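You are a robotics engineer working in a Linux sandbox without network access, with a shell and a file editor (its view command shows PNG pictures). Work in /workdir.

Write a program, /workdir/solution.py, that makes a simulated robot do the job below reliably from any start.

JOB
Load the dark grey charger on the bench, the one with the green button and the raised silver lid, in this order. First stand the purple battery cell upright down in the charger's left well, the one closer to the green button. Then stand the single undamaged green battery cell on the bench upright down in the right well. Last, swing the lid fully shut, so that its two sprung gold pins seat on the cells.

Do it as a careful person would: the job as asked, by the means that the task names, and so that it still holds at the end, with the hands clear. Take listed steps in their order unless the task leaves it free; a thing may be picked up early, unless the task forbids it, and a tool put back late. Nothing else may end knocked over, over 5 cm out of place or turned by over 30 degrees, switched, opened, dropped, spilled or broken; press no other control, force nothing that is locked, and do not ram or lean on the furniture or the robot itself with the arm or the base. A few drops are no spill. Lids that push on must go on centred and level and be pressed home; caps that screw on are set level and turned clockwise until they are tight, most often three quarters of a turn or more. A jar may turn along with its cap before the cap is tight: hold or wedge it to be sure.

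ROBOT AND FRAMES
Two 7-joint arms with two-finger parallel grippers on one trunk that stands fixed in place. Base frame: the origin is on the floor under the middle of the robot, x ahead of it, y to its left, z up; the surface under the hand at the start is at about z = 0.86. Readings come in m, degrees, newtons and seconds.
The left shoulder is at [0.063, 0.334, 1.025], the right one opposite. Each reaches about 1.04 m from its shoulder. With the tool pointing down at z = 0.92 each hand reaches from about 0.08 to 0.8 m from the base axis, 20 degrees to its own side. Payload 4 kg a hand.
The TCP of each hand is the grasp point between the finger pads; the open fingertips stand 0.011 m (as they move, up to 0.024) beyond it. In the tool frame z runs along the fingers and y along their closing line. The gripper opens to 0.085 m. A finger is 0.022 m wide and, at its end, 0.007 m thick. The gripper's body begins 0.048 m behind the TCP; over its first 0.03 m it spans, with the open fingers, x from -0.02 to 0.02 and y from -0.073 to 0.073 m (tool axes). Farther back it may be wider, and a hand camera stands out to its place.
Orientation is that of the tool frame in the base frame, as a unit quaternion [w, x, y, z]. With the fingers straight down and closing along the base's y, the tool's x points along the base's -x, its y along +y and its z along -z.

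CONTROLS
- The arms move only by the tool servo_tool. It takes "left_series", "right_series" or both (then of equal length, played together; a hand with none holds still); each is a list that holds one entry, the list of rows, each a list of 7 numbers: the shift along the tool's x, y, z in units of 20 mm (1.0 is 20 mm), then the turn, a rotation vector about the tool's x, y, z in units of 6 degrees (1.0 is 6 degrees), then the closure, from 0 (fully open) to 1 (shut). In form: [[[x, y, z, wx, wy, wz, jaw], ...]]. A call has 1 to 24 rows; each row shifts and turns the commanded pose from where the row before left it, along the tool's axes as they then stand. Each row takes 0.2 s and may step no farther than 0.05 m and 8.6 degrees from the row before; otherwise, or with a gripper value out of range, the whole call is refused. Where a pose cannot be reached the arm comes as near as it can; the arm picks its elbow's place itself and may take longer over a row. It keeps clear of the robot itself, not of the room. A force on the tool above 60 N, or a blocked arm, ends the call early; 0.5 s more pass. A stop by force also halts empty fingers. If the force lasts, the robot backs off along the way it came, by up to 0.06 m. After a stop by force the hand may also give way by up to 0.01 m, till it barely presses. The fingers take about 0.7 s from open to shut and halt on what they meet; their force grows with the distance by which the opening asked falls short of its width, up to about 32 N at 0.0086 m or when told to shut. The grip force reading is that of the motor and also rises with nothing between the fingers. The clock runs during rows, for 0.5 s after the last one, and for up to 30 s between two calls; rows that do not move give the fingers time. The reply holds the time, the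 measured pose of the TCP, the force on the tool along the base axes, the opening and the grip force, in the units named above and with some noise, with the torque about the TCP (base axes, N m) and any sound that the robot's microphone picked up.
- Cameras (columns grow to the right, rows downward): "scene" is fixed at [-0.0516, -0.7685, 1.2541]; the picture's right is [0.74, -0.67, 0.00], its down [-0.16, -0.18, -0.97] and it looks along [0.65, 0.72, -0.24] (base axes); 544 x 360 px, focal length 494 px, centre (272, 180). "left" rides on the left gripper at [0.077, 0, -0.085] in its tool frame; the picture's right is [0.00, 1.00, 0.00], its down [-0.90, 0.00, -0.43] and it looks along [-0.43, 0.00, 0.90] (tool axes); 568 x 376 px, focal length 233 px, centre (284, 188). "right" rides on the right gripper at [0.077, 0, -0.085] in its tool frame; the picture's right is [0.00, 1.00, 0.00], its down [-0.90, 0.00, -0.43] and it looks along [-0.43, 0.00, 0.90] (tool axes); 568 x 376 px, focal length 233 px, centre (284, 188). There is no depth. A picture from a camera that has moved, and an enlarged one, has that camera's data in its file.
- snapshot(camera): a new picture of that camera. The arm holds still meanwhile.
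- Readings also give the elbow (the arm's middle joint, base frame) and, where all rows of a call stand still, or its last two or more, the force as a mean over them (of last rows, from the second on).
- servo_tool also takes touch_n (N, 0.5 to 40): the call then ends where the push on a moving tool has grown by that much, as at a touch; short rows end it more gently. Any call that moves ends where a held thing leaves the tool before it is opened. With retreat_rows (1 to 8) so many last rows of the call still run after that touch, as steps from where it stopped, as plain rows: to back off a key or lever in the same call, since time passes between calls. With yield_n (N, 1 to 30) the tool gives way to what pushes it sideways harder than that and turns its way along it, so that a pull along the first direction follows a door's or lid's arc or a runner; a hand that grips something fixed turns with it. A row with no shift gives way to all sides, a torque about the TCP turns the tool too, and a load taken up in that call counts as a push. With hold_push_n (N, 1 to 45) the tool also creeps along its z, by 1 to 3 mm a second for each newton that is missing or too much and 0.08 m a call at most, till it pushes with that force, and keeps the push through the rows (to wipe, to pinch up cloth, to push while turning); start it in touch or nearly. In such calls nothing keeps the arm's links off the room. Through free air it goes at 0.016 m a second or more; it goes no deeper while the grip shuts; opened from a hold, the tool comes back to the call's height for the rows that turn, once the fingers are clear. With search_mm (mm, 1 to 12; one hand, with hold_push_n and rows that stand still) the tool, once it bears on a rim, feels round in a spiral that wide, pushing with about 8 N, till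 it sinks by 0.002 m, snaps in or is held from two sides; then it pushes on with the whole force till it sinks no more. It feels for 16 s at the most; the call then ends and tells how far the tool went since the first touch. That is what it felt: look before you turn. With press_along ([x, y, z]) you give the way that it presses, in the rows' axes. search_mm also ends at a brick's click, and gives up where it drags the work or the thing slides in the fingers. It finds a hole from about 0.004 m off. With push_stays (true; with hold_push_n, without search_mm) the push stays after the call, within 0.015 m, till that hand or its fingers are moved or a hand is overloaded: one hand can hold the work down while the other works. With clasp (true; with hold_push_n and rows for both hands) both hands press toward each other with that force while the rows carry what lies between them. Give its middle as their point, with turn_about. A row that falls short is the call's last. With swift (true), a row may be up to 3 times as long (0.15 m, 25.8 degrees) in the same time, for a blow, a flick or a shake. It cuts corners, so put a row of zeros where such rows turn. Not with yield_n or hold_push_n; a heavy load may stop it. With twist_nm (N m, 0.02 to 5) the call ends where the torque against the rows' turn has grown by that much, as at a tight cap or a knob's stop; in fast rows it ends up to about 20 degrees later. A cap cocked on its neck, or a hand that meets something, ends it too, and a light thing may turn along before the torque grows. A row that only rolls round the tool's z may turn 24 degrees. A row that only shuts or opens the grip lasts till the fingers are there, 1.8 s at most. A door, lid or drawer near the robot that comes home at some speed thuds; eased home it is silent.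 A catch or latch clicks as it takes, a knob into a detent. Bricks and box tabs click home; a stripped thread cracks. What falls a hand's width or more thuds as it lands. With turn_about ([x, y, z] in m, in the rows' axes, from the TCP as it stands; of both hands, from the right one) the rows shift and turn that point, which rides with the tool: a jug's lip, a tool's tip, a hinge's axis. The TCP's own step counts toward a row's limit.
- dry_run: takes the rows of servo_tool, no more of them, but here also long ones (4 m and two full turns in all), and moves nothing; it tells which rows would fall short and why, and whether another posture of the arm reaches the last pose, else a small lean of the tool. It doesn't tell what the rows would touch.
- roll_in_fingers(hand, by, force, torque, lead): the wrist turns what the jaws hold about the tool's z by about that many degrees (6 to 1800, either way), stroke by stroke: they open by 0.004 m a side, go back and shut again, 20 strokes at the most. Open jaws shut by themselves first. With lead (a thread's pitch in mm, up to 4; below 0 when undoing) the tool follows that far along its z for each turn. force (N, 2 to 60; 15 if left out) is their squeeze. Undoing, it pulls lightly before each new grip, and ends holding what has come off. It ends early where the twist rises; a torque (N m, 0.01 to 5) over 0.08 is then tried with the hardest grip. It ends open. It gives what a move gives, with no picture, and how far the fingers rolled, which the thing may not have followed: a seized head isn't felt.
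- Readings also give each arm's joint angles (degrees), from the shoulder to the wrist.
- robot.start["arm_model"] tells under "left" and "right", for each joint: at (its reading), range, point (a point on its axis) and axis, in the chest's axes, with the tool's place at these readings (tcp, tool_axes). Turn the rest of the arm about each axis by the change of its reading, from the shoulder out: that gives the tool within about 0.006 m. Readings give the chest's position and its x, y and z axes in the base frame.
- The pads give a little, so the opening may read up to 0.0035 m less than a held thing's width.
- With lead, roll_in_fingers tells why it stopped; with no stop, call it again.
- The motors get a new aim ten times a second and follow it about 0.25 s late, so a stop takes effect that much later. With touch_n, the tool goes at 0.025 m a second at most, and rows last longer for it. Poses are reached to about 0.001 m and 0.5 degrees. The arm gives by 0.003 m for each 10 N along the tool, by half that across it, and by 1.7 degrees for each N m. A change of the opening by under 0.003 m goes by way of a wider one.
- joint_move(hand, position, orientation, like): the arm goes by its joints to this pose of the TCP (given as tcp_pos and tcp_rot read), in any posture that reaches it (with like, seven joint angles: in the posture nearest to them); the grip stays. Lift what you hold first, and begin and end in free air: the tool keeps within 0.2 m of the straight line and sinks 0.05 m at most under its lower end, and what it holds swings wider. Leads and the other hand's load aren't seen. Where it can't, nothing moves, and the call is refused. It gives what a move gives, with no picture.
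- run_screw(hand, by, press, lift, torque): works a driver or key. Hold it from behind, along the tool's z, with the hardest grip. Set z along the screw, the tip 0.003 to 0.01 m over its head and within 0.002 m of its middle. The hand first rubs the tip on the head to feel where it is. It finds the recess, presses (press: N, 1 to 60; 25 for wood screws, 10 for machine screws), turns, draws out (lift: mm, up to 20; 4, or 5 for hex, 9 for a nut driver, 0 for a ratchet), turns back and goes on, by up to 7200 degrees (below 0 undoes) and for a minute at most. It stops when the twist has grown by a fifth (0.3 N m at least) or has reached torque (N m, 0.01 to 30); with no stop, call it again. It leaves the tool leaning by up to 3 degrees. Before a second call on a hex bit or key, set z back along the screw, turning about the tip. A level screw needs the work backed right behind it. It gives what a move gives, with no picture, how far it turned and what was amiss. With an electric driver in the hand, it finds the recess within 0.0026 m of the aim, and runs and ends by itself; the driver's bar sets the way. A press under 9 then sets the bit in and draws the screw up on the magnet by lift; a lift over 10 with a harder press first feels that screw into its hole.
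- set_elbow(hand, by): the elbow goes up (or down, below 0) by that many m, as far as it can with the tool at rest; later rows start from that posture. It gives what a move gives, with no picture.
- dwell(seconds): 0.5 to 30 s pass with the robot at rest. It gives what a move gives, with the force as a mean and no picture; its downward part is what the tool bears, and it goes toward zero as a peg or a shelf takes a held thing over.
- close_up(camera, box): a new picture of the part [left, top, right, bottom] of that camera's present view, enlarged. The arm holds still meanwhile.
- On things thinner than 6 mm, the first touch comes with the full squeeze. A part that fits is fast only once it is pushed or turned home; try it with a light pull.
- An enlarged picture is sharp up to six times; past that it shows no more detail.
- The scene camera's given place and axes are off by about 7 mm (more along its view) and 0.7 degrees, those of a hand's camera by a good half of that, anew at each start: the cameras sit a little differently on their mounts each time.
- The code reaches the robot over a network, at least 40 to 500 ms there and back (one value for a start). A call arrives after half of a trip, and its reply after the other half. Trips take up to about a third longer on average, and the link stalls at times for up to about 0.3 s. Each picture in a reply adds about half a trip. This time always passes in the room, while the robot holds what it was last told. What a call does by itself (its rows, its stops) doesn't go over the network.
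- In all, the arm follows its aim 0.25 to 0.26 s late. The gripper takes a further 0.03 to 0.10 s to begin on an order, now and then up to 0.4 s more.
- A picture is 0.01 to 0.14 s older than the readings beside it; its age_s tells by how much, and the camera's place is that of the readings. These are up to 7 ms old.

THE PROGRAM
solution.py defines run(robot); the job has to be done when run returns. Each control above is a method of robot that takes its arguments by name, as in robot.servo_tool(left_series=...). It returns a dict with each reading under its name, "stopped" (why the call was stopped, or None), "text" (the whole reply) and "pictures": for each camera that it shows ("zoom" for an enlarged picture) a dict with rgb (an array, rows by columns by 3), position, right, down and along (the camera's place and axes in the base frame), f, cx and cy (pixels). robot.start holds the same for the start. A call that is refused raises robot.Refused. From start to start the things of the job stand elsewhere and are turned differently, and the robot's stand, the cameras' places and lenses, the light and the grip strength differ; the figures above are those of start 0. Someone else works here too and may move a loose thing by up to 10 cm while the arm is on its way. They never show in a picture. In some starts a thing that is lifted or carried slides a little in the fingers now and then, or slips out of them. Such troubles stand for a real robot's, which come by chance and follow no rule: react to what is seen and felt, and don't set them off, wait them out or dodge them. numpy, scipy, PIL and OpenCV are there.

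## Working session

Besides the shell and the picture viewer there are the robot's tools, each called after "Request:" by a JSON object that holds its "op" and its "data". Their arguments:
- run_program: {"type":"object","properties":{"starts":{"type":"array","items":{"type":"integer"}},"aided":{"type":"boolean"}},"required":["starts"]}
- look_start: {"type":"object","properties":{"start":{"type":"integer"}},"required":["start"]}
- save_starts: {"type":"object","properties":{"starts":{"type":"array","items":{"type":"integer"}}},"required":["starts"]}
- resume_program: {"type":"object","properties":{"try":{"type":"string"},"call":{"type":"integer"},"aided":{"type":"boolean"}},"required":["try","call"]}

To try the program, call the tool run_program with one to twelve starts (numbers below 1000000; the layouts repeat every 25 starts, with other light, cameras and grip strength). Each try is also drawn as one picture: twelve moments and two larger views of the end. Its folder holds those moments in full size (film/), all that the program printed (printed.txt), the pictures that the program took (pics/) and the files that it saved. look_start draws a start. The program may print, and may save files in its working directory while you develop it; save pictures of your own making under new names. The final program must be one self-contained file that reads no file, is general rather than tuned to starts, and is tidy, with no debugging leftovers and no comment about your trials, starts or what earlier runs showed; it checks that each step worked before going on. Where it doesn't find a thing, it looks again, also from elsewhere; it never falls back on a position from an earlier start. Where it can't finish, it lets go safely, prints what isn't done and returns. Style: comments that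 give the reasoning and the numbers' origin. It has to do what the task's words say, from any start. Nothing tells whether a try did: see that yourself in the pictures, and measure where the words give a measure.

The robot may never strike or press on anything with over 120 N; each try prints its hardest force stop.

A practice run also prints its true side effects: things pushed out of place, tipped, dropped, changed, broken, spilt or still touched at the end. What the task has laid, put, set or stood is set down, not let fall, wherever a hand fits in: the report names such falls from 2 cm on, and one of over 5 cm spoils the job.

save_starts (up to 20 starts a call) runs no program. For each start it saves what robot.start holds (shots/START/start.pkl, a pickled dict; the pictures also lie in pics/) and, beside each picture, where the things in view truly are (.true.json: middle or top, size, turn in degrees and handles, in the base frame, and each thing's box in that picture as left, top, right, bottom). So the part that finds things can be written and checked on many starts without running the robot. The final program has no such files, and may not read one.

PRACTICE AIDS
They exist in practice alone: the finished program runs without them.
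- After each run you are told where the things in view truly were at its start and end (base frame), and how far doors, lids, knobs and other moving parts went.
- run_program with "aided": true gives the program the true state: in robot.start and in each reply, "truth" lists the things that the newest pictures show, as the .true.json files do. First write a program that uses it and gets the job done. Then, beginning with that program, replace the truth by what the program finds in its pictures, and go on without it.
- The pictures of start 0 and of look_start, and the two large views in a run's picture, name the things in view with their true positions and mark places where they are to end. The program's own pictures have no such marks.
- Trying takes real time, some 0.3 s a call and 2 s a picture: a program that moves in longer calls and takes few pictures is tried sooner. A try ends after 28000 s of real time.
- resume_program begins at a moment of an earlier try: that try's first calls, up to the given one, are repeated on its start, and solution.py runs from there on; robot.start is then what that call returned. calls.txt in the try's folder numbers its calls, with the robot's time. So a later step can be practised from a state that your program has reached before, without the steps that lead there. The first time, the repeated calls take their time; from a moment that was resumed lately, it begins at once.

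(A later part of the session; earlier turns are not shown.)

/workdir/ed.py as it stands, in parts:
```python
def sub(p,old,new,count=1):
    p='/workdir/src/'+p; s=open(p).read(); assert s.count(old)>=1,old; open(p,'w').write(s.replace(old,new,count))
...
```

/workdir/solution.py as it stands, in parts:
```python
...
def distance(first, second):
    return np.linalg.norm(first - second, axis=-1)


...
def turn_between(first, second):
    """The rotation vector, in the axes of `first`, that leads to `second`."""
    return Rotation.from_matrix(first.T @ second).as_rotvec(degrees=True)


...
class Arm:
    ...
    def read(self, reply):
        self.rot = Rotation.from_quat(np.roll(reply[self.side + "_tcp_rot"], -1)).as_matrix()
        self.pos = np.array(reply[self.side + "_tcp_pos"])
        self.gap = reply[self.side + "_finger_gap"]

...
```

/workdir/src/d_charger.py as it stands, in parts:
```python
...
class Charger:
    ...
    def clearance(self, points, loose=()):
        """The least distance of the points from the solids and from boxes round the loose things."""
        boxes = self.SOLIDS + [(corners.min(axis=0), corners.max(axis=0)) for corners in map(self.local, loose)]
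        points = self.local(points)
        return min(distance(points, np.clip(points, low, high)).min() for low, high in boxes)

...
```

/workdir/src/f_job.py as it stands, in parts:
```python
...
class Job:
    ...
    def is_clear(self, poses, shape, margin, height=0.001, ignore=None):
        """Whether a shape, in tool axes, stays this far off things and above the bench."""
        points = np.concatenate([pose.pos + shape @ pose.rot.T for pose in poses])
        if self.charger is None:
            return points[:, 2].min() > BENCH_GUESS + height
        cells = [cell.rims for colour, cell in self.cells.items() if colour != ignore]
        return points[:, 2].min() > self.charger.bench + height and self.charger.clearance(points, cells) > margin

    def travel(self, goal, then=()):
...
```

```bash
cd /workdir && sed -n 760,1231p solution.py
```

```text
    def patches(self, view, colour):
        """Outlines of this colour that are on this bench and no larger than a cell."""
        for outline in view.outlines(colour)[:4]:
            point = view.on_level(outline.mean(axis=0), self.charger.bench + 0.02)
            area = cv2.contourArea(outline) / view.scale(point) ** 2
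            x, y, _ = self.charger.local(point)
            # A cell covers 12 square centimetres from the side, and may be partly hidden.
            if 1e-4 < area < 3e-3 and -0.6 < x < 0.25 and -0.3 < y < 0.6:
                yield outline

    def note_cells(self, view):
        """Keep track of the loose cells that a picture shows, so as to stay clear of them."""
        for colour in Charger.WELLS.keys() - self.loaded:
            fits = [recognise(view, outline, self.charger) for outline in self.patches(view, colour)]
            if fits:
                self.cells[colour] = max(fits, key=lambda fit: fit[1])[0]

    def find_cell(self, colour):
        for view in self.lookouts():
            self.note_cells(view)
            for outline in self.patches(view, colour):
                rough, _ = recognise(view, outline, self.charger)
                cell = self.inspect(colour, rough)
                if cell:
                    self.cells[colour] = cell
                    return cell
        raise Setback(f"the {colour} cell is not to be seen")

    def inspect(self, colour, rough):
        """Go close to what may be the cell and measure it; None if it is not there."""
        arm, sightings = self.arm, []
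        # If glints or something in front spoil the fit, another side may do better.
        for heading in (0, -40, 35):
            if not any(self.travel(Pose(vec(*rough.centre[:2], self.charger.bench + height), heading, lean))
                       for height, lean in product((0.14, 0.22), (LEAN, 40, 0, 55))):
                continue
            # The whole picture first: the cell may have been moved meanwhile.
            view = arm.look()
            self.note_cells(view)
            outline = min(self.patches(view, colour), default=None,
                          key=lambda outline: distance(outline.mean(axis=0), view.project(rough.centre)))
            if outline is None:
                continue
            rough, _ = recognise(view, outline, self.charger)
            view = arm.zoom(rough.rims, 0.015)
            outline = outline_at(view, colour, rough)
            if len(outline) > 50:
                sightings.append((*recognise(view, outline, self.charger), view))
                if sightings[-1][1] > 0.75:
                    break
        cell, share, view = max(sightings, key=lambda sighting: sighting[1], default=(None, 0, None))
        if share < 0.6:
            return None
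        if not cell.stands:
            return self.right_way_up(colour, cell)
        # After a fall it may even stand on its head.
        end = np.sign(relief(view, cell))
        return cell if end == self.tops.setdefault(colour, end) else cell.reversed()

    def right_way_up(self, colour, cell):
        """Look at both ends of a fallen cell, and take for its top the one that was up before."""
        def likeness(way):
            self.go_home()
            beyond = way.top + 0.02 * way.axis
            if not any(self.travel(Pose(beyond + height * UP, in_range(way.to_foot + heading), lean))
                       for height, lean, heading in product((0.11, 0.18), (20, 0), (0, -35, 35))):
                return 0
            # One never seen standing is taken to have stood like the other, or flat end up.
            top = self.tops.setdefault(colour, min(self.tops.values(), default=-1))
            return top * relief(*self.look_again(colour, way, 0.02))

        self.cells[colour] = cell
        cell = max(cell, cell.reversed(), key=likeness)
        self.go_home()
        return cell

    def look_again(self, colour, cell, tolerance):
        """A new picture and the cell in it; a setback if it is no longer where it was."""
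        view = self.arm.zoom(cell.rims, 0.015)
        again, share = fit_cell(view, outline_at(view, colour, cell), [cell], vec(0.01, 0.01, 0, 0, 0, 10))
        if share < 0.5 or distance(again.centre, cell.centre) > tolerance:
            raise Setback(f"the {colour} cell is no longer where it was")
        return view, again

    # ................................................................ picking it up

    def low_grip(self, cell, along, heading, lean):
        """A grip on a fallen cell, this far toward its top and with a heading reckoned from its foot."""
        pose = Pose(cell.centre + along * cell.axis, in_range(cell.to_foot + heading), lean)
        # Draw back till the fingertips' lowest corner is 4 mm above what the cell lies on.
        reach = -0.024 * pose.rot[2, 2] + 0.011 * abs(pose.rot[2, 0])
        return pose.shifted((reach - Cell.RADIUS + 0.004) / pose.rot[2, 2] * pose.rot[:, 2])

    def raising(self, held, start, heading, step):
        """Poses that tilt a held cell upright about its foot, which skims the bench."""
        foot = held.carried_by(start).foot
        poses = []
        for pose in start.steps_to(Pose(start.pos, heading, held.upright_lean), 1, step):
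            cell = held.carried_by(pose)
            poses.append(pose.shifted(vec(*(foot - cell.foot)[:2], self.charger.bench + 0.004 - cell.lowest)))
        return poses

    def grips(self, colour, cell):
        """Poses to grip a cell in, the most useful first, each with the poses that stand it up."""
        if cell.stands:
            # Just below the top, the fingers cover 30 of the 37 mm that stay out of
            # the well. The higher grip is for a cell that stands against something.
            # One on its head has to be laid down first, which takes a strong lean.
            leans = (LEAN, 35, 50, 0) if cell.tilt < 90 else (50, 35)
            for depth, lean, heading in product((0.004, -0.007), leans, (0, -20, 20, -40, 40, -65, 65, -90, 90)):
                place = cell.centre + (Cell.LENGTH / 2 - depth) * UP
                yield Pose(place, in_range(self.charger.heading + heading), lean), []
            return
        # Only the very fingertips can get at a fallen cell, so it is stood up where it lies.
        # It is taken near its top with the tips leaning back toward its foot; a quarter turn
        # forward then leaves the hand above the bench, on a heading that the arm can reach.
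        to_top = in_range(cell.to_foot + 180)
        headings = sorted((to_top, 0, -45, -90, -135), key=lambda heading: abs(heading - to_top))
        for heading, lean in product(headings, (-35, -45, -55, -25)):
            grip = self.low_grip(cell, 0.02, 180, lean)
            held = cell.seen_from(grip)
            if self.is_clear(self.raising(held, grip, heading, 8), np.r_[hand_points(0.04), held.rims],
                             0.004, ignore=colour):
                yield grip, self.raising(held, grip, heading, 30)
        # The other grips serve to lay it where there is room for that; if they
        # are askew, the fingers turn the cell as they shut.
        for skew, along, lean, side in product((0, -25, 25), (0, 0.022, -0.022), (0, -30, 30, 45), (0, 180)):
            yield self.low_grip(cell, along, side + skew, lean), []

    def go_above(self, colour, cell):
        """Choose a grip that is clear of other things and in reach, and go 0.08 m above it."""
        def was_blocked(grip):
            return any(distance(grip.pos, old.pos) < 0.012 and distance(turn_between(grip.rot, old.rot), 0) < 25
                       for old in self.blocked)

        # Wide open where there is room, else with 5 mm to either side of the cell.
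        for opening, margin in ((0.045, 0.005), (0.028, 0.001))[bool(self.blocked):]:
            self.arm.set_gap(opening)
            shape = hand_points(opening)
            for grip, onward in self.grips(colour, cell):
                above = grip.shifted(0.08 * UP)
                if (not was_blocked(grip)
                        and self.is_clear(above.steps_to(grip, 0.015, 10), shape, margin, ignore=colour)
                        and self.travel(above, then=[grip, *onward])):
                    return grip, onward
        raise Setback(f"the fingers cannot get at the {colour} cell")

    def pick(self, colour, cell, grip):
        """From above a grip, go down and take hold of the cell."""
        arm = self.arm
        _, seen = self.look_again(colour, cell, 0.008)
        grip = grip.shifted(seen.centre - cell.centre)
        arm.move(grip.shifted(0.08 * UP))
        if not arm.move(grip, step=0.01, touch_n=4):
            self.blocked.append(grip)
            raise Setback(f"the hand met something beside the {colour} cell")
        arm.settle(grip, 0.0015)
        _, seen = self.look_again(colour, seen, 0.005)
        if not cell.stands:
            # The pads hold a lying cell only if they reach right down to the bench.
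            arm.set_gap(0.028)
            arm.nudge(-0.009 * UP, step=0.002, touch_n=2)
        seen = seen.seen_from(arm)
        arm.set_gap(0)
        if not Cell.GONE < arm.gap < 0.022:
            raise Setback(f"the fingers did not shut on the {colour} cell")
        self.held = seen.between_pads()
        del self.cells[colour]
        self.blocked.clear()

    def grip_has_changed(self, colour):
        """Look at the cell in the hand, and note its new pose if it has slid or turned."""
        arm = self.arm
        if arm.gap < Cell.GONE:
            raise Setback(f"the {colour} cell slipped out")
        before = self.held.carried_by(arm)
        view = arm.zoom(before.rims, 0.02)
        # The pads mirror the cell's colour.
        pads = [arm.pos + np.array(list(product((-0.011, 0.011), (0.0085 * side, 0.012 * side), (-0.03, 0.024))))
                @ arm.rot.T for side in (-1, 1)]
        outline = clear_of(view, outline_at(view, colour, before), *pads)
        # Between the pads it can only slide in their plane and turn about the closing line.
        guesses = [Cell(before.centre, turn(angle * arm.rot[:, 1]) @ before.axis) for angle in (0, -35, 35)]
        now, share = fit_cell(view, outline, guesses, vec(0.006, 0.0005, 0.006, 0.5, 25, 0.5), arm.rot)
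        # The pose known from the bench is the better one. A good fit here is right to 2 mm
        # across the line of sight and to 5 degrees, so only more than that counts.
        ends = distance(*(view.project(np.array([cell.foot, cell.top])) for cell in (before, now)))
        slid = ends.max() > 0.0025 * view.scale(now.centre)
        turned = now.axis @ before.axis < np.cos(np.radians(8))
        if share < 0.6 or not (slid or turned):
            return False
        self.held = now.seen_from(arm).between_pads()
        return True

    # .............................................................. setting it down

    def upright_at(self, foot, heading):
        """The pose in which the held cell stands upright with its foot there."""
        pose = Pose(foot, heading, self.held.upright_lean)
        return pose.shifted(-pose.rot @ self.held.foot)

    def let_go(self, colour, opening):
        self.cells[colour], self.held = self.held.carried_by(self.arm), None
        self.arm.set_gap(opening)
        self.arm.nudge(0.09 * UP, step=0.02)

    def go_near_well(self, colour, seated):
        """Carry the held cell to where its slow way to the well begins; returns that way's corners."""
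        # The foot 35 mm above the mouth leaves the fingertips 10 mm above the post.
        over, low = (seated.shifted((Charger.WELL_DEPTH + lift) * UP) for lift in (0.035, 0.008))
        hand = hand_points(WELL_OPENING)
        if self.is_clear(over.steps_to(seated, 0.01, 10), hand, 0.002):
            # What falls on the charger may lodge where no finger fits, so the cell comes in
            # low, from in front and from its own side; only if that is barred, from above.
            side = np.sign(Charger.WELLS[colour][1])
            for offset in (vec(-0.09, 0.03 * side, 0.005), vec(0, 0, 0.055)):
                near = over.shifted(self.charger.axes @ offset)
                if (self.is_clear(near.steps_to(over, 0.01, 10), np.r_[hand, self.held.rims], 0.005)
                        and self.travel(near, then=[over, seated])):
                    return over, low
        raise Setback(f"the {colour} cell needs another grip")

    def insert(self, colour):
        """Stand the held cell in its well."""
        arm, charger = self.arm, self.charger
        for _ in range(4):
            seated = self.upright_at(charger.mouth(colour) - charger.WELL_DEPTH * UP, charger.heading)
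            over, low = self.go_near_well(colour, seated)
            if self.grip_has_changed(colour):
                continue
            if not arm.follow(arm.aim.steps_to(over, 0.01, 7) + over.steps_to(low, 0.01, 7), touch_n=3):
                raise Setback(f"the {colour} cell did not get to its well")
            arm.settle(low, 0.0008)
            if not self.grip_has_changed(colour):
                break
        else:
            raise Setback(f"the {colour} cell keeps moving in the fingers")

        def short_by():
            return arm.pos[2] - seated.pos[2]

        # Aim 6 mm past the floor, so that the move ends by touch.
        arm.nudge(-(short_by() + 0.006) * UP, step=0.003, touch_n=3)
        if short_by() > 0.004 and arm.gap > Cell.GONE:
            # It bears on the rim: the well leaves only a millimetre of play.
            arm.follow([arm.aim] * 5, hold_push_n=5, search_mm=5, press_along=(-UP @ arm.rot).tolist())
            arm.aim_here()
        # Two thirds in, the well guides it the rest of the way.
        if short_by() > 0.009:
            raise Setback(f"the {colour} cell did not go into its well")
        self.let_go(colour, WELL_OPENING)

    def lying_at(self, spot, heading):
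        """The pose in which the held cell lies there, or as near above as the fingers allow."""
        lean = self.held.upright_lean
        pose = Pose(spot + Cell.RADIUS * UP, heading, lean - np.copysign(90, lean))
        pose = pose.shifted(-pose.rot @ self.held.centre)
        return pose.not_below(spot[2] + 0.003 - (hand_points(0.04) @ pose.rot[2]).min())

    def go_above_bare_bench(self):
        """Hold the cell 0.055 m above a free place, upright if the hand allows it."""
        lean = self.held.upright_lean
        # A heading of -45 degrees runs round the shoulder, so the wrist can lean either
        # way along it. A cell laid down with its top that way can be stood up next.
        ways = [(self.upright_at, 0 if lean > -30 else 180), (self.lying_at, 0 if lean > 0 else 180)]
        # Leaning far back, the camera would see the upright cell only end on.
        for (pose_at, side), heading, spot in product(ways if lean > -30 else ways[::-1], (-45, -15, -75),
                                                      bare_spots(self.survey, self.charger)):
            pose = pose_at(spot, in_range(heading + side))
            if (self.is_clear([pose], hand_points(0.04), 0.01)
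                    and self.travel(pose.shifted(0.055 * UP), then=[pose.shifted(-0.01 * UP)])):
                return
        raise Setback("there is no room to set the cell down")

    def lower_onto_bench(self, colour):
        # Aim 15 mm past the bench, so that the move ends by touch.
        height = self.held.carried_by(self.arm).lowest - self.charger.bench
        self.arm.nudge(-(height + 0.015) * UP, step=0.004, touch_n=3)
        self.let_go(colour, 0.04)

    def stand_up(self, colour, heading):
        """Stand the fallen cell, which the fingers have just taken, on its foot."""
        for _ in range(3):
            if not self.arm.follow(self.raising(self.held, self.arm.aim, heading, 6)):
                raise Setback(f"the {colour} cell did not come upright")
            if not self.grip_has_changed(colour):
                break
        self.lower_onto_bench(colour)

    def put_down(self, colour):
        """Set the held cell down on a free part of the bench, to be gripped anew."""
        # If no better place can be had, it goes down right where it is, by touch.
        with suppress(Setback):
            for _ in range(3):
                self.go_above_bare_bench()
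                if not self.grip_has_changed(colour):
                    break
        if self.arm.gap > Cell.GONE:
            self.lower_onto_bench(colour)

    def free_hand(self, colour):
        """Set down what the hand still holds, and lift it clear."""
        arm = self.arm
        if self.held and arm.gap > Cell.GONE:
            self.put_down(colour)
        if self.held:
            # It has slipped out. Till it is seen again, it is taken to stand where it fell.
            below = self.held.carried_by(arm).centre
            self.cells[colour] = Cell(vec(*below[:2], self.charger.bench + Cell.LENGTH / 2))
            self.held = None
        arm.set_gap(max(arm.gap + 0.008, WELL_OPENING))
        arm.move(arm.aim.not_below(self.charger.bench + 0.14), step=0.02)

    def is_seated(self, colour):
        """Look from above whether the cell stands at the bottom of its well."""
        charger = self.charger
        seated = Cell(charger.mouth(colour) + (Cell.LENGTH / 2 - charger.WELL_DEPTH) * UP)
        self.travel_to_any((charger.pose(charger.WELLS[colour] + height * UP, 0, LEAN)
                            for height in (0.123, 0.16)), "above the wells")
        view = self.arm.zoom(seated.rims, 0.015)
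        mouth = charger.mouth(colour) + charger.MOUTH_RADIUS * Cell.RING
        outline = clear_of(view, outline_at(view, colour, seated), mouth)
        cell, share = fit_cell(view, outline, [seated], vec(0.0005, 0.0005, 0.01, 1, 1, 0))
        if share < 0.5 or distance(cell.top, seated.top) > 0.005:
            self.loaded.discard(colour)
            return False
        self.cells[colour] = seated
        self.loaded.add(colour)
        return True

    def load(self, colour):
        """Get a cell into its well, by way of the bench as often as its grip needs it."""
        for _ in range(12):
            try:
                cell = self.find_cell(colour)
                grip, onward = self.go_above(colour, cell)
                self.pick(colour, cell, grip)
                if onward:
                    self.stand_up(colour, onward[-1].heading)
                else:
                    self.insert(colour)
            except Setback as setback:
                print(f"Trying again: {setback}.")
                self.free_hand(colour)
            # Even a cell that has slipped out near its well may have dropped into it.
            cell = self.cells.get(colour)
            if cell and distance(cell.centre, self.charger.mouth(colour)) < 0.06 and self.is_seated(colour):
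                return
        raise Setback(f"the {colour} cell could not be loaded")

    def load_both(self):
        """Purple, then green; the lid may follow only when both are seen in their wells."""
        for _ in range(3):
            for colour in Charger.WELLS:
                if colour not in self.loaded:
                    self.load(colour)
            if all([self.is_seated(colour) for colour in Charger.WELLS]):
                return
        raise Setback("the cells do not stay in their wells")

    # ............................................................. shutting the lid

    def swing_lid(self, angle):
        """Take the raised lid by its sides and bring it down to 15 degrees."""
        arm, charger = self.arm, self.charger

        def arc(lean, step):
            return [Pose(charger.on_lid(charger.LID_GRIP, part), charger.heading, lean)
                    for part in np.linspace(angle, 15, int((angle - 15) / step) + 2)]

        # Leaning about 40 degrees, the hand clears the plate at both ends of the arc.
        for lean in (40, 50, 30):
            grip = arc(lean, 30)[0]
            back = -0.085 * grip.rot[:, 2]
            if self.travel(grip.shifted(back), then=arc(lean, 30)):
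                break
        else:
            raise Setback("the arm cannot get at the lid")
        poses = arc(lean, 2.5)
        try:
            if not arm.move(poses[0], step=0.01, touch_n=5):
                raise Setback("the hand met the lid too early")
            arm.settle(poses[0], 0.002)
            # A squeeze of about 8 N carries the lid and lets it turn between the pads.
            arm.set_gap(charger.LID_WIDTH - 0.004)
            if arm.gap < charger.LID_WIDTH - 0.0025:
                raise Setback("the fingers missed the lid")
            self.lid = "lowered"
            if not arm.follow(poses[1:]) or arm.gap < charger.LID_WIDTH - 0.0025:
                raise Setback("the lid did not follow the hand")
        finally:
            arm.set_gap(Arm.OPEN)
            arm.nudge(back)

    def press_lid(self, angle):
        """Press the lid's handle down from this angle with shut fingers, till the catch takes."""
        arm, charger = self.arm, self.charger

        def on_handle(angle):
            pose = Pose(charger.on_lid(charger.LID_HANDLE, angle), charger.heading, LEAN)
            return pose.shifted(-0.024 * pose.rot[:, 2])

        arm.set_gap(0)
        arm.move(on_handle(angle))
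        # The catch takes at about 6 N; 12 N past the shut position is sure of it.
        arm.follow([on_handle(part) for part in np.arange(angle, 0, -2)], touch_n=12)
        arm.nudge(-0.02 * UP, step=0.002, touch_n=12)
        pressed = arm.pos[2]
        # Unlatched, the sprung pins lift the handle by 4 mm or more: feel where it stays.
        arm.nudge(0.02 * UP)
        touched = not arm.nudge(-0.025 * UP, step=0.002, touch_n=2)
        resting = arm.pos[2]
        arm.nudge(0.06 * UP)
        if not touched or resting > pressed + 0.0025 or abs(pressed - on_handle(0).pos[2]) > 0.004:
            raise Setback("the lid has not latched")

    def find_lid(self):
        """How far the lid is open; None if its pins show from nowhere."""
        self.arm.set_gap(Arm.OPEN)
        for pose in LID_VIEWS:
            pose = self.charger.pose(*pose)
            # Straight up first: the lid may stand anywhere on its arc.
            self.arm.move(self.arm.aim.not_below(pose.pos[2]))
            angle = lid_angle(self.arm.look(), self.charger) if self.travel(pose) else None
            if angle is not None:
                return angle
        return None

    def shut_lid(self):
        angle = self.find_lid()
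        if angle is not None:
            self.swing_lid(angle)
        elif self.lid == "raised":
            raise Setback("the lid is not to be seen")
        # Below some 55 degrees the pins face away from the camera.
        self.press_lid(60 if angle is None else 30)
        self.lid = "shut"

    def withdraw(self):
        with suppress(Setback):
            self.arm.move(self.arm.aim.not_below(HOME.pos[2]))
            self.arm.set_gap(Arm.OPEN)
            self.travel(HOME)

    def left_undone(self):
        cells = [f"the {colour} cell is not in its well" for colour in Charger.WELLS
                 if colour not in self.loaded]
        return cells + ["the lid is not shut"] * (self.lid != "shut")


def insist(step):
    """Do a step, in up to three tries."""
    for _ in range(2):
        try:
            return step()
        except Setback as setback:
            print(f"Trying again: {setback}.")
    return step()


def run(robot):
    job = Job(robot)
    try:
        insist(job.get_ready)
        insist(job.find_charger)
        job.load_both()
        insist(job.shut_lid)
        print("Done: both cells are in their wells and the lid is latched.")
    except Setback as setback:
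        print(f"Giving up, as {setback}. Not done: {'; '.join(job.left_undone())}.")
    job.withdraw()
```

```bash
cd /workdir && cp -r src src_v4 && cat ed.py && python3 - <<'EOF'
from ed import sub
sub('d_charger.py','''        boxes = self.SOLIDS + [(corners.min(axis=0), corners.max(axis=0)) for corners in map(self.local, loose)]
''','''        boxes = self.SOLIDS + [(thing.min(axis=0), thing.max(axis=0)) for thing in map(self.local, loose)]
''')
sub('f_job.py','''        return points[:, 2].min() > self.charger.bench + height and self.charger.clearance(points, cells) > margin
''','''        return (points[:, 2].min() > self.charger.bench + height
                and self.charger.clearance(points, cells) > margin)
''')
sub('f_job.py','''            for depth, lean, heading in product((0.004, -0.007), leans, (0, -20, 20, -40, 40, -65, 65, -90, 90)):
''','''            headings = (0, -20, 20, -40, 40, -65, 65, -90, 90)
            for depth, lean, heading in product((0.004, -0.007), leans, headings):
''')
sub('f_job.py','''            return any(distance(grip.pos, old.pos) < 0.012 and distance(turn_between(grip.rot, old.rot), 0) < 25
                       for old in self.blocked)
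''','''            return any(distance(grip.pos, old.pos) < 0.012
                       and np.linalg.norm(turn_between(grip.rot, old.rot)) < 25 for old in self.blocked)
''')
sub('f_job.py','''        pads = [arm.pos + np.array(list(product((-0.011, 0.011), (0.0085 * side, 0.012 * side), (-0.03, 0.024))))
                @ arm.rot.T for side in (-1, 1)]
''','''        pad = np.array(list(product((-0.011, 0.011), (0.0085, 0.012), (-0.03, 0.024))))
        pads = [arm.pos + pad * [1, side, 1] @ arm.rot.T for side in (-1, 1)]
''')
EOF
python3 mk.py all && awk 'length>110{print FILENAME": "FNR": "length}' solution.py; python3 -c "
import ast;ast.parse(open('/workdir/solution.py').read())
import numpy as np
from itertools import product
rot=np.linalg.qr(np.random.randn(3,3))[0]
pad = np.array(list(product((-0.011, 0.011), (0.0085, 0.012), (-0.03, 0.024))))
a=[pad * [1, side, 1] @ rot.T for side in (-1,1)]
b=[np.array(list(product((-0.011, 0.011), (0.0085 * side, 0.012 * side), (-0.03, 0.024))))@rot.T for side in (-1,1)]
print(np.abs(np.array(a)-np.array(b)).max())
"
```

```text
def sub(p,old,new,count=1):
    p='/workdir/src/'+p; s=open(p).read(); assert s.count(old)>=1,old; open(p,'w').write(s.replace(old,new,count))
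def between(p,a,b,new):
    p='/workdir/src/'+p; s=open(p).read(); i=s.index(a); j=s.index(b,i) if b else len(s); open(p,'w').write(s[:i]+new+s[j:])
0.0
```

Request:
{"op": "run_program", "data": {"starts": [100,101,102,103,104,105,106,107,108,109,110,111], "aided": false}}

```text
start 100: the program ran to its end; ended at 570 s after 405 calls; force stops 0; side effects: none; picture: runs/029_start100/film.png
truly, at the start (base frame, m): purple battery cell middle [0.406, -0.136, 0.892], turned 25.0 degrees; left charger well top [0.63, -0.205, 0.872], turned 180.0 degrees; green battery cell middle [0.287, -0.214, 0.892], turned -109.0 degrees; right charger well top [0.63, -0.245, 0.872], turned 180.0 degrees; charger lid middle [0.717, -0.225, 1.004], turned to 100.0 degrees (shut 0.0, open 100.0); marker pen middle [0.574, 0.05, 0.869], turned -96.0 degrees; charger start button middle [0.605, -0.116, 0.904], slid to -0.0 (shut 0.0, open 0.004); charger mode switch middle [0.662, -0.129, 0.912], turned to 0.0 degrees (shut -60.0, open 60.0); insulating tape middle [0.674, 0.05, 0.869], turned 180.0 degrees; scan button middle [0.626, 0.19, 0.89], slid to -0.0 (shut 0.0, open 0.004); code reader middle [0.632, 0.19, 0.876], turned 180.0 degrees; module tray middle [0.406, 0.26, 0.87], turned 180.0 degrees
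truly, at the end (base frame, m): purple battery cell middle [0.63, -0.206, 0.904], turned 162.0 degrees; left charger well top [0.63, -0.205, 0.872], turned 180.0 degrees; green battery cell middle [0.287, -0.214, 0.892], turned -109.0 degrees; right charger well top [0.63, -0.245, 0.872], turned 180.0 degrees; charger lid middle [0.717, -0.225, 1.004], turned to 100.0 degrees (shut 0.0, open 100.0); charger start button middle [0.605, -0.116, 0.904], slid to -0.0 (shut 0.0, open 0.004); module tray middle [0.406, 0.26, 0.87], turned 180.0 degrees; marker pen middle [0.574, 0.05, 0.869], turned -96.0 degrees; kitchen scale tare button middle [0.553, 0.355, 0.879], slid to -0.0 (shut 0.0, open 0.002); charger mode switch middle [0.662, -0.129, 0.912], turned to 0.0 degrees (shut -60.0, open 60.0); kitchen scale middle [0.639, 0.41, 0.869], turned -90.0 degrees
truly, parts that move: charger lid turns from 0 (shut) to 100 (open) degrees: 100 at the start, 100 to 100 on the way, 100 at the end; charger start button slides from 0 (shut) to 4 (open) mm: -0 at the start, -0 to -0 on the way, -0 at the end; charger mode switch turns from -60 (shut) to 60 (open) degrees: 0 at the start, 0 to 0 on the way, 0 at the end; scan button slides from 0 (shut) to 4 (open) mm: -0 at the start, -0 to -0 on the way, -0 at the end; kitchen scale tare button slides from 0 (shut) to 2 (open) mm: -0 at the start, -0 to -0 on the way, -0 at the end; charger left contact pin slides from 0 (shut) to 4 (open) mm: -0 at the start, -0 to -0 on the way, -0 at the end; charger right contact pin slides from 0 (shut) to 4 (open) mm: -0 at the start, -0 to -0 on the way, -0 at the end
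Trying again: the purple cell did not get to its well.
Trying again: the purple cell needs another grip.
Trying again: the green cell is not to be seen.
Trying again: the green cell is not to be seen.
Trying again: the green cell is not to be seen.
Trying again: the green cell is not to be seen.
Trying again: the green cell is not to be seen.
Trying again: the green cell is not to be seen.
Trying again: the green cell is not to be seen.
Trying again: the green cell is not to be seen.
Trying again: the green cell is not to be seen.
Trying again: the green cell is not to be seen.
Trying again: the green cell is not to be seen.
Trying again: the green cell is not to be seen.
Giving up, as the green cell could not be loaded. Not done: the green cell is not in its well; the lid is not shut.

start 101: the program ran to its end; ended at 149 s after 115 calls; force stops 0; side effects: none; picture: runs/029_start101/film.png
truly, at the start (base frame, m): purple battery cell middle [0.552, 0.063, 0.892], turned -164.0 degrees; left charger well top [0.68, -0.055, 0.872], turned 180.0 degrees; green battery cell middle [0.541, -0.001, 0.892], turned 63.0 degrees; right charger well top [0.68, -0.095, 0.872], turned 180.0 degrees; charger lid middle [0.767, -0.075, 1.004], turned to 100.0 degrees (shut 0.0, open 100.0); charger start button middle [0.655, 0.034, 0.904], slid to -0.0 (shut 0.0, open 0.004); quarantine tin middle [0.58, -0.55, 1.014], turned -90.0 degrees; charger mode switch middle [0.712, 0.021, 0.912], turned to 0.0 degrees (shut -60.0, open 60.0)
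truly, at the end (base frame, m): purple battery cell middle [0.68, -0.055, 0.904], turned -165.0 degrees; left charger well top [0.68, -0.055, 0.872], turned 180.0 degrees; green battery cell middle [0.681, -0.095, 0.904], turned 63.0 degrees; right charger well top [0.68, -0.095, 0.872], turned 180.0 degrees; charger lid middle [0.699, -0.075, 0.954], turned to -0.0 degrees (shut 0.0, open 100.0); module tray middle [0.562, 0.452, 0.87], turned 180.0 degrees; charger start button middle [0.655, 0.034, 0.904], slid to -0.0 (shut 0.0, open 0.004); charger mode switch middle [0.712, 0.021, 0.912], turned to 0.0 degrees (shut -60.0, open 60.0)
truly, parts that move: charger lid turns from 0 (shut) to 100 (open) degrees: 100 at the start, -0 to 100 on the way, -0 at the end; charger start button slides from 0 (shut) to 4 (open) mm: -0 at the start, -0 to -0 on the way, -0 at the end; charger mode switch turns from -60 (shut) to 60 (open) degrees: 0 at the start, 0 to 0 on the way, 0 at the end; charger right contact pin slides from 0 (shut) to 4 (open) mm: -0 at the start, -0 to 2.4 on the way, 2.4 at the end; charger left contact pin slides from 0 (shut) to 4 (open) mm: -0 at the start, -0 to 2.5 on the way, 2.4 at the end; scan button slides from 0 (shut) to 4 (open) mm: -0 at the start, -0 to -0 on the way, -0 at the end
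Done: both cells are in their wells and the lid is latched.

start 102: the program ran to its end; ended at 144 s after 118 calls; force stops 0; side effects: none; picture: runs/029_start102/film.png
truly, at the start (base frame, m): purple battery cell middle [0.587, 0.061, 0.892], turned 109.0 degrees; left charger well top [0.68, -0.055, 0.872], turned 180.0 degrees; green battery cell middle [0.36, -0.047, 0.892], turned -20.0 degrees; right charger well top [0.68, -0.095, 0.872], turned 180.0 degrees; charger lid middle [0.767, -0.075, 1.004], turned to 100.0 degrees (shut 0.0, open 100.0); charger start button middle [0.655, 0.034, 0.904], slid to -0.0 (shut 0.0, open 0.004); marker pen middle [0.637, 0.2, 0.869], turned -96.0 degrees; module tray middle [0.469, 0.41, 0.87], turned 180.0 degrees
truly, at the end (base frame, m): purple battery cell middle [0.681, -0.056, 0.904], turned 108.0 degrees; left charger well top [0.68, -0.055, 0.872], turned 180.0 degrees; green battery cell middle [0.68, -0.096, 0.904], turned -20.0 degrees; right charger well top [0.68, -0.095, 0.872], turned 180.0 degrees; charger lid middle [0.699, -0.075, 0.954], turned to -0.0 degrees (shut 0.0, open 100.0); module tray middle [0.469, 0.41, 0.87], turned 180.0 degrees; charger start button middle [0.655, 0.034, 0.904], slid to -0.0 (shut 0.0, open 0.004); kitchen scale tare button middle [0.616, 0.505, 0.879], slid to -0.0 (shut 0.0, open 0.002); charger mode switch middle [0.712, 0.021, 0.912], turned to 0.0 degrees (shut -60.0, open 60.0)
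truly, parts that move: charger lid turns from 0 (shut) to 100 (open) degrees: 100 at the start, -0 to 100 on the way, -0 at the end; charger start button slides from 0 (shut) to 4 (open) mm: -0 at the start, -0 to -0 on the way, -0 at the end; kitchen scale tare button slides from 0 (shut) to 2 (open) mm: -0 at the start, -0 to -0 on the way, -0 at the end; charger mode switch turns from -60 (shut) to 60 (open) degrees: 0 at the start, 0 to 0 on the way, 0 at the end; charger right contact pin slides from 0 (shut) to 4 (open) mm: -0 at the start, -0 to 2.5 on the way, 2.4 at the end; charger left contact pin slides from 0 (shut) to 4 (open) mm: -0 at the start, -0 to 2.4 on the way, 2.4 at the end; scan button slides from 0 (shut) to 4 (open) mm: -0 at the start, -0 to -0 on the way, -0 at the end
Done: both cells are in their wells and the lid is latched.

start 103: the program ran to its end; ended at 131 s after 116 calls; force stops 0; side effects: none; picture: runs/029_start103/film.png
truly, at the start (base frame, m): purple battery cell middle [0.52, -0.054, 0.892], turned 10.0 degrees; left charger well top [0.68, -0.105, 0.872], turned 180.0 degrees; green battery cell middle [0.502, -0.143, 0.892], turned 102.0 degrees; right charger well top [0.68, -0.145, 0.872], turned 180.0 degrees; charger lid middle [0.767, -0.125, 1.004], turned to 100.0 degrees (shut 0.0, open 100.0); charger start button middle [0.655, -0.016, 0.904], slid to -0.0 (shut 0.0, open 0.004); tin lid middle [0.58, -0.6, 1.068], turned -90.0 degrees; charger mode switch middle [0.712, -0.029, 0.912], turned to 0.0 degrees (shut -60.0, open 60.0); sponge middle [0.4, -0.62, 0.976]; quarantine tin middle [0.58, -0.6, 1.014], turned -90.0 degrees
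truly, at the end (base frame, m): purple battery cell middle [0.68, -0.105, 0.904], turned 9.0 degrees; left charger well top [0.68, -0.105, 0.872], turned 180.0 degrees; green battery cell middle [0.68, -0.145, 0.904], turned 102.0 degrees; right charger well top [0.68, -0.145, 0.872], turned 180.0 degrees; charger lid middle [0.699, -0.125, 0.954], turned to -0.0 degrees (shut 0.0, open 100.0); module tray middle [0.562, 0.433, 0.87], turned 180.0 degrees; charger start button middle [0.655, -0.016, 0.904], slid to -0.0 (shut 0.0, open 0.004); charger mode switch middle [0.712, -0.029, 0.912], turned to 0.0 degrees (shut -60.0, open 60.0)
truly, parts that move: charger lid turns from 0 (shut) to 100 (open) degrees: 100 at the start, -0 to 100 on the way, -0 at the end; charger start button slides from 0 (shut) to 4 (open) mm: -0 at the start, -0 to -0 on the way, -0 at the end; charger mode switch turns from -60 (shut) to 60 (open) degrees: 0 at the start, 0 to 0 on the way, 0 at the end; charger left contact pin slides from 0 (shut) to 4 (open) mm: -0 at the start, -0 to 2.5 on the way, 2.4 at the end; charger right contact pin slides from 0 (shut) to 4 (open) mm: -0 at the start, -0 to 2.5 on the way, 2.4 at the end
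Done: both cells are in their wells and the lid is latched.

start 104: the program ran to its end; ended at 147 s after 116 calls; force stops 0; side effects: none; picture: runs/029_start104/film.png
truly, at the start (base frame, m): purple battery cell middle [0.521, 0.14, 0.892], turned -155.0 degrees; left charger well top [0.68, -0.055, 0.872], turned 180.0 degrees; green battery cell middle [0.476, -0.099, 0.892], turned 38.0 degrees; right charger well top [0.68, -0.095, 0.872], turned 180.0 degrees; charger lid middle [0.767, -0.075, 1.004], turned to 100.0 degrees (shut 0.0, open 100.0); tin lid middle [0.58, -0.55, 1.068], turned -90.0 degrees; sponge middle [0.4, -0.57, 0.976]; charger start button middle [0.655, 0.034, 0.904], slid to -0.0 (shut 0.0, open 0.004); quarantine tin middle [0.58, -0.55, 1.014], turned -90.0 degrees; charger mode switch middle [0.712, 0.021, 0.912], turned to 0.0 degrees (shut -60.0, open 60.0)
truly, at the end (base frame, m): purple battery cell middle [0.681, -0.055, 0.904], turned -155.0 degrees; left charger well top [0.68, -0.055, 0.872], turned 180.0 degrees; green battery cell middle [0.681, -0.095, 0.904], turned 37.0 degrees; right charger well top [0.68, -0.095, 0.872], turned 180.0 degrees; charger lid middle [0.699, -0.075, 0.954], turned to -0.0 degrees (shut 0.0, open 100.0); module tray middle [0.562, 0.558, 0.87], turned 180.0 degrees; charger start button middle [0.655, 0.034, 0.904], slid to -0.0 (shut 0.0, open 0.004); charger mode switch middle [0.712, 0.021, 0.912], turned to 0.0 degrees (shut -60.0, open 60.0)
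truly, parts that move: charger lid turns from 0 (shut) to 100 (open) degrees: 100 at the start, -0 to 100 on the way, -0 at the end; charger start button slides from 0 (shut) to 4 (open) mm: -0 at the start, -0 to -0 on the way, -0 at the end; charger mode switch turns from -60 (shut) to 60 (open) degrees: 0 at the start, 0 to 0 on the way, 0 at the end; charger left contact pin slides from 0 (shut) to 4 (open) mm: -0 at the start, -0 to 2.5 on the way, 2.4 at the end; charger right contact pin slides from 0 (shut) to 4 (open) mm: -0 at the start, -0 to 2.4 on the way, 2.4 at the end; scan button slides from 0 (shut) to 4 (open) mm: -0 at the start, -0 to -0 on the way, -0 at the end
Done: both cells are in their wells and the lid is latched.

start 105: the program ran to its end; ended at 397 s after 322 calls; force stops 0; side effects: none; picture: runs/029_start105/film.png
truly, at the start (base frame, m): purple battery cell middle [0.429, 0.044, 0.892], turned -175.0 degrees; left charger well top [0.63, -0.105, 0.872], turned 180.0 degrees; green battery cell middle [0.434, -0.116, 0.892], turned 178.0 degrees; right charger well top [0.63, -0.145, 0.872], turned 180.0 degrees; charger lid middle [0.717, -0.125, 1.004], turned to 100.0 degrees (shut 0.0, open 100.0); charger start button middle [0.605, -0.016, 0.904], slid to -0.0 (shut 0.0, open 0.004); tin lid middle [0.53, -0.6, 1.068], turned -90.0 degrees; quarantine tin middle [0.53, -0.6, 1.014], turned -90.0 degrees; charger mode switch middle [0.662, -0.029, 0.912], turned to 0.0 degrees (shut -60.0, open 60.0); sponge middle [0.35, -0.62, 0.976]
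truly, at the end (base frame, m): purple battery cell middle [0.63, -0.105, 0.904], turned -120.0 degrees; left charger well top [0.63, -0.105, 0.872], turned 180.0 degrees; green battery cell middle [0.63, -0.146, 0.904], turned 178.0 degrees; right charger well top [0.63, -0.145, 0.872], turned 180.0 degrees; charger lid middle [0.649, -0.125, 0.954], turned to -0.0 degrees (shut 0.0, open 100.0); module tray middle [0.512, 0.494, 0.87], turned 180.0 degrees; charger start button middle [0.605, -0.016, 0.904], slid to -0.0 (shut 0.0, open 0.004); charger mode switch middle [0.662, -0.029, 0.912], turned to 0.0 degrees (shut -60.0, open 60.0)
truly, parts that move: charger lid turns from 0 (shut) to 100 (open) degrees: 100 at the start, -0 to 100 on the way, -0 at the end; charger start button slides from 0 (shut) to 4 (open) mm: -0 at the start, -0 to -0 on the way, -0 at the end; charger mode switch turns from -60 (shut) to 60 (open) degrees: 0 at the start, 0 to 0 on the way, 0 at the end; charger right contact pin slides from 0 (shut) to 4 (open) mm: -0 at the start, -0 to 2.5 on the way, 2.4 at the end; charger left contact pin slides from 0 (shut) to 4 (open) mm: -0 at the start, -0 to 2.5 on the way, 2.4 at the end
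Trying again: the cell slipped out.
Trying again: the purple cell is no longer where it was.
Trying again: the purple cell is no longer where it was.
Trying again: the purple cell needs another grip.
Trying again: the purple cell needs another grip.
Done: both cells are in their wells and the lid is latched.

start 106: the program ran to its end; ended at 130 s after 114 calls; force stops 0; side effects: none; picture: runs/029_start106/film.png
truly, at the start (base frame, m): purple battery cell middle [0.446, -0.005, 0.892], turned 67.0 degrees; left charger well top [0.63, -0.105, 0.872], turned 180.0 degrees; green battery cell middle [0.535, -0.226, 0.892], turned 80.0 degrees; right charger well top [0.63, -0.145, 0.872], turned 180.0 degrees; charger lid middle [0.717, -0.125, 1.004], turned to 100.0 degrees (shut 0.0, open 100.0); charger start button middle [0.605, -0.016, 0.904], slid to -0.0 (shut 0.0, open 0.004); tin lid middle [0.53, -0.6, 1.068], turned -90.0 degrees; charger mode switch middle [0.662, -0.029, 0.912], turned to 0.0 degrees (shut -60.0, open 60.0); sponge middle [0.35, -0.62, 0.976]; quarantine tin middle [0.53, -0.6, 1.014], turned -90.0 degrees; marker pen middle [0.68, 0.197, 0.869], turned -96.0 degrees
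truly, at the end (base frame, m): purple battery cell middle [0.63, -0.105, 0.904], turned 67.0 degrees; left charger well top [0.63, -0.105, 0.872], turned 180.0 degrees; green battery cell middle [0.63, -0.145, 0.904], turned 80.0 degrees; right charger well top [0.63, -0.145, 0.872], turned 180.0 degrees; charger lid middle [0.649, -0.125, 0.954], turned to -0.0 degrees (shut 0.0, open 100.0); charger start button middle [0.605, -0.016, 0.904], slid to -0.0 (shut 0.0, open 0.004); module tray middle [0.512, 0.407, 0.87], turned 180.0 degrees; charger mode switch middle [0.662, -0.029, 0.912], turned to 0.0 degrees (shut -60.0, open 60.0); kitchen scale tare button middle [0.659, 0.502, 0.879], slid to -0.0 (shut 0.0, open 0.002)
truly, parts that move: charger lid turns from 0 (shut) to 100 (open) degrees: 100 at the start, -0 to 100 on the way, -0 at the end; charger start button slides from 0 (shut) to 4 (open) mm: -0 at the start, -0 to -0 on the way, -0 at the end; charger mode switch turns from -60 (shut) to 60 (open) degrees: 0 at the start, 0 to 0 on the way, 0 at the end; kitchen scale tare button slides from 0 (shut) to 2 (open) mm: -0 at the start, -0 to -0 on the way, -0 at the end; charger right contact pin slides from 0 (shut) to 4 (open) mm: -0 at the start, -0 to 2.5 on the way, 2.4 at the end; charger left contact pin slides from 0 (shut) to 4 (open) mm: -0 at the start, -0 to 2.5 on the way, 2.4 at the end; scan button slides from 0 (shut) to 4 (open) mm: -0 at the start, -0 to -0 on the way, -0 at the end
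Done: both cells are in their wells and the lid is latched.

start 107: the program ran to its end; ended at 146 s after 117 calls; force stops 0; side effects: none; picture: runs/029_start107/film.png
truly, at the start (base frame, m): purple battery cell middle [0.498, 0.026, 0.892], turned -56.0 degrees; left charger well top [0.68, -0.055, 0.872], turned -180.0 degrees; green battery cell middle [0.332, -0.068, 0.892], turned 132.0 degrees; right charger well top [0.68, -0.095, 0.872], turned -180.0 degrees; charger lid middle [0.767, -0.075, 1.004], turned to 100.0 degrees (shut 0.0, open 100.0); tin lid middle [0.58, -0.55, 1.068], turned -90.0 degrees; sponge middle [0.4, -0.57, 0.976]; quarantine tin middle [0.58, -0.55, 1.014], turned -90.0 degrees; charger start button middle [0.655, 0.034, 0.904], slid to -0.0 (shut 0.0, open 0.004)
truly, at the end (base frame, m): purple battery cell middle [0.68, -0.055, 0.904], turned -56.0 degrees; left charger well top [0.68, -0.055, 0.872], turned -180.0 degrees; green battery cell middle [0.681, -0.095, 0.904], turned 132.0 degrees; right charger well top [0.68, -0.095, 0.872], turned -180.0 degrees; charger lid middle [0.699, -0.075, 0.954], turned to -0.0 degrees (shut 0.0, open 100.0); module tray middle [0.562, 0.471, 0.87], turned -180.0 degrees; charger start button middle [0.655, 0.034, 0.904], slid to -0.0 (shut 0.0, open 0.004); charger mode switch middle [0.712, 0.021, 0.912], turned to 0.0 degrees (shut -60.0, open 60.0)
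truly, parts that move: charger lid turns from 0 (shut) to 100 (open) degrees: 100 at the start, -0 to 100 on the way, -0 at the end; charger start button slides from 0 (shut) to 4 (open) mm: -0 at the start, -0 to -0 on the way, -0 at the end; charger mode switch turns from -60 (shut) to 60 (open) degrees: 0 at the start, 0 to 0 on the way, 0 at the end; charger right contact pin slides from 0 (shut) to 4 (open) mm: -0 at the start, -0 to 2.4 on the way, 2.4 at the end; charger left contact pin slides from 0 (shut) to 4 (open) mm: -0 at the start, -0 to 2.5 on the way, 2.4 at the end
Done: both cells are in their wells and the lid is latched.

start 108: the program ran to its end; ended at 577 s after 376 calls; force stops 0; side effects: none; picture: runs/029_start108/film.png
truly, at the start (base frame, m): purple battery cell middle [0.611, -0.044, 0.892], turned 151.0 degrees; left charger well top [0.68, -0.055, 0.872], turned 180.0 degrees; green battery cell middle [0.554, -0.165, 0.892], turned -90.0 degrees; right charger well top [0.68, -0.095, 0.872], turned 180.0 degrees; charger lid middle [0.767, -0.075, 1.004], turned to 100.0 degrees (shut 0.0, open 100.0); charger start button middle [0.655, 0.034, 0.904], slid to -0.0 (shut 0.0, open 0.004); tin lid middle [0.58, -0.55, 1.068], turned -90.0 degrees; sponge middle [0.4, -0.57, 0.976]; quarantine tin middle [0.58, -0.55, 1.014], turned -90.0 degrees; charger mode switch middle [0.712, 0.021, 0.912], turned to 0.0 degrees (shut -60.0, open 60.0); marker pen middle [0.69, 0.2, 0.869], turned -96.0 degrees
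truly, at the end (base frame, m): purple battery cell middle [0.68, -0.055, 0.904], turned 63.0 degrees; left charger well top [0.68, -0.055, 0.872], turned 180.0 degrees; green battery cell middle [0.68, -0.095, 0.904], turned -89.0 degrees; right charger well top [0.68, -0.095, 0.872], turned 180.0 degrees; charger lid middle [0.699, -0.075, 0.954], turned to -0.0 degrees (shut 0.0, open 100.0); module tray middle [0.522, 0.41, 0.87], turned 180.0 degrees; charger start button middle [0.655, 0.034, 0.904], slid to -0.0 (shut 0.0, open 0.004); charger mode switch middle [0.712, 0.021, 0.912], turned to 0.0 degrees (shut -60.0, open 60.0)
truly, parts that move: charger lid turns from 0 (shut) to 100 (open) degrees: 100 at the start, -0 to 100 on the way, -0 at the end; charger start button slides from 0 (shut) to 4 (open) mm: -0 at the start, -0 to -0 on the way, -0 at the end; charger mode switch turns from -60 (shut) to 60 (open) degrees: 0 at the start, 0 to 0 on the way, 0 at the end; charger right contact pin slides from 0 (shut) to 4 (open) mm: -0 at the start, -0 to 2.5 on the way, 2.4 at the end; charger left contact pin slides from 0 (shut) to 4 (open) mm: -0 at the start, -0 to 2.5 on the way, 2.4 at the end; scan button slides from 0 (shut) to 4 (open) mm: -0 at the start, -0 to -0 on the way, -0 at the end
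Trying again: the cell slipped out.
Trying again: the purple cell needs another grip.
Trying again: the purple cell did not get to its well.
Trying again: the purple cell needs another grip.
Trying again: the purple cell did not get to its well.
Done: both cells are in their wells and the lid is latched.

start 109: the program ran to its end; ended at 179 s after 114 calls; force stops 0; side effects: none; picture: runs/029_start109/film.png
truly, at the start (base frame, m): purple battery cell middle [0.666, 0.115, 0.892], turned -111.0 degrees; left charger well top [0.73, -0.055, 0.872], turned 180.0 degrees; green battery cell middle [0.625, -0.061, 0.892], turned 149.0 degrees; right charger well top [0.73, -0.095, 0.872], turned 180.0 degrees; charger lid middle [0.817, -0.075, 1.004], turned to 100.0 degrees (shut 0.0, open 100.0); sponge middle [0.45, -0.57, 0.976]; module tray middle [0.562, 0.41, 0.87], turned 180.0 degrees; tin lid middle [0.63, -0.55, 1.068], turned -90.0 degrees; quarantine tin middle [0.63, -0.55, 1.014], turned -90.0 degrees
truly, at the end (base frame, m): purple battery cell middle [0.73, -0.055, 0.904], turned -112.0 degrees; left charger well top [0.73, -0.055, 0.872], turned 180.0 degrees; green battery cell middle [0.73, -0.096, 0.904], turned 148.0 degrees; right charger well top [0.73, -0.095, 0.872], turned 180.0 degrees; charger lid middle [0.749, -0.075, 0.954], turned to -0.0 degrees (shut 0.0, open 100.0); module tray middle [0.562, 0.41, 0.87], turned 180.0 degrees
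truly, parts that move: charger lid turns from 0 (shut) to 100 (open) degrees: 100 at the start, -0 to 100 on the way, -0 at the end; charger start button slides from 0 (shut) to 4 (open) mm: -0 at the start, -0 to -0 on the way, -0 at the end; charger mode switch turns from -60 (shut) to 60 (open) degrees: 0 at the start, 0 to 0 on the way, 0 at the end; charger left contact pin slides from 0 (shut) to 4 (open) mm: -0 at the start, -0 to 2.5 on the way, 2.4 at the end; charger right contact pin slides from 0 (shut) to 4 (open) mm: -0 at the start, -0 to 2.5 on the way, 2.4 at the end; scan button slides from 0 (shut) to 4 (open) mm: -0 at the start, -0 to -0 on the way, -0 at the end; kitchen scale tare button slides from 0 (shut) to 2 (open) mm: -0 at the start, -0 to -0 on the way, -0 at the end
Done: both cells are in their wells and the lid is latched.

start 110: the program ran to its end; ended at 160 s after 118 calls; force stops 0; side effects: none; picture: runs/029_start110/film.png
truly, at the start (base frame, m): purple battery cell middle [0.496, 0.123, 0.892], turned -8.0 degrees; left charger well top [0.73, -0.055, 0.872], turned 180.0 degrees; green battery cell middle [0.579, -0.123, 0.892], turned -44.0 degrees; right charger well top [0.73, -0.095, 0.872], turned 180.0 degrees; charger lid middle [0.817, -0.075, 1.004], turned to 100.0 degrees (shut 0.0, open 100.0); charger start button middle [0.705, 0.034, 0.904], slid to -0.0 (shut 0.0, open 0.004)
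truly, at the end (base frame, m): purple battery cell middle [0.731, -0.056, 0.904], turned -9.0 degrees; left charger well top [0.73, -0.055, 0.872], turned 180.0 degrees; green battery cell middle [0.73, -0.096, 0.904], turned -44.0 degrees; right charger well top [0.73, -0.095, 0.872], turned 180.0 degrees; charger lid middle [0.749, -0.075, 0.954], turned to -0.0 degrees (shut 0.0, open 100.0); module tray middle [0.612, 0.456, 0.87], turned 180.0 degrees
truly, parts that move: charger lid turns from 0 (shut) to 100 (open) degrees: 100 at the start, -0 to 100 on the way, -0 at the end; charger start button slides from 0 (shut) to 4 (open) mm: -0 at the start, -0 to -0 on the way, -0 at the end; charger mode switch turns from -60 (shut) to 60 (open) degrees: 0 at the start, 0 to 0 on the way, 0 at the end; charger right contact pin slides from 0 (shut) to 4 (open) mm: -0 at the start, -0 to 2.5 on the way, 2.4 at the end; charger left contact pin slides from 0 (shut) to 4 (open) mm: -0 at the start, -0 to 2.4 on the way, 2.4 at the end; scan button slides from 0 (shut) to 4 (open) mm: -0 at the start, -0 to -0 on the way, -0 at the end
Done: both cells are in their wells and the lid is latched.

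start 111: the program ran to its end; ended at 136 s after 118 calls; force stops 0; side effects: none; picture: runs/029_start111/film.png
truly, at the start (base frame, m): purple battery cell middle [0.421, 0.072, 0.892], turned 0.0 degrees; left charger well top [0.63, -0.105, 0.872], turned 180.0 degrees; green battery cell middle [0.466, -0.185, 0.892], turned 60.0 degrees; right charger well top [0.63, -0.145, 0.872], turned 180.0 degrees; charger lid middle [0.717, -0.125, 1.004], turned to 100.0 degrees (shut 0.0, open 100.0); charger start button middle [0.605, -0.016, 0.904], slid to -0.0 (shut 0.0, open 0.004); charger mode switch middle [0.662, -0.029, 0.912], turned to 0.0 degrees (shut -60.0, open 60.0)
truly, at the end (base frame, m): purple battery cell middle [0.63, -0.105, 0.904], turned 0.0 degrees; left charger well top [0.63, -0.105, 0.872], turned 180.0 degrees; green battery cell middle [0.63, -0.146, 0.904], turned 60.0 degrees; right charger well top [0.63, -0.145, 0.872], turned 180.0 degrees; charger lid middle [0.649, -0.125, 0.954], turned to -0.0 degrees (shut 0.0, open 100.0); module tray middle [0.512, 0.48, 0.87], turned 180.0 degrees; charger start button middle [0.605, -0.016, 0.904], slid to -0.0 (shut 0.0, open 0.004); charger mode switch middle [0.662, -0.029, 0.912], turned to 0.0 degrees (shut -60.0, open 60.0)
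truly, parts that move: charger lid turns from 0 (shut) to 100 (open) degrees: 100 at the start, -0 to 100 on the way, -0 at the end; charger start button slides from 0 (shut) to 4 (open) mm: -0 at the start, -0 to -0 on the way, -0 at the end; charger mode switch turns from -60 (shut) to 60 (open) degrees: 0 at the start, 0 to 0 on the way, 0 at the end; charger left contact pin slides from 0 (shut) to 4 (open) mm: -0 at the start, -0 to 2.5 on the way, 2.4 at the end; charger right contact pin slides from 0 (shut) to 4 (open) mm: -0 at the start, -0 to 2.5 on the way, 2.4 at the end
Done: both cells are in their wells and the lid is latched.
```

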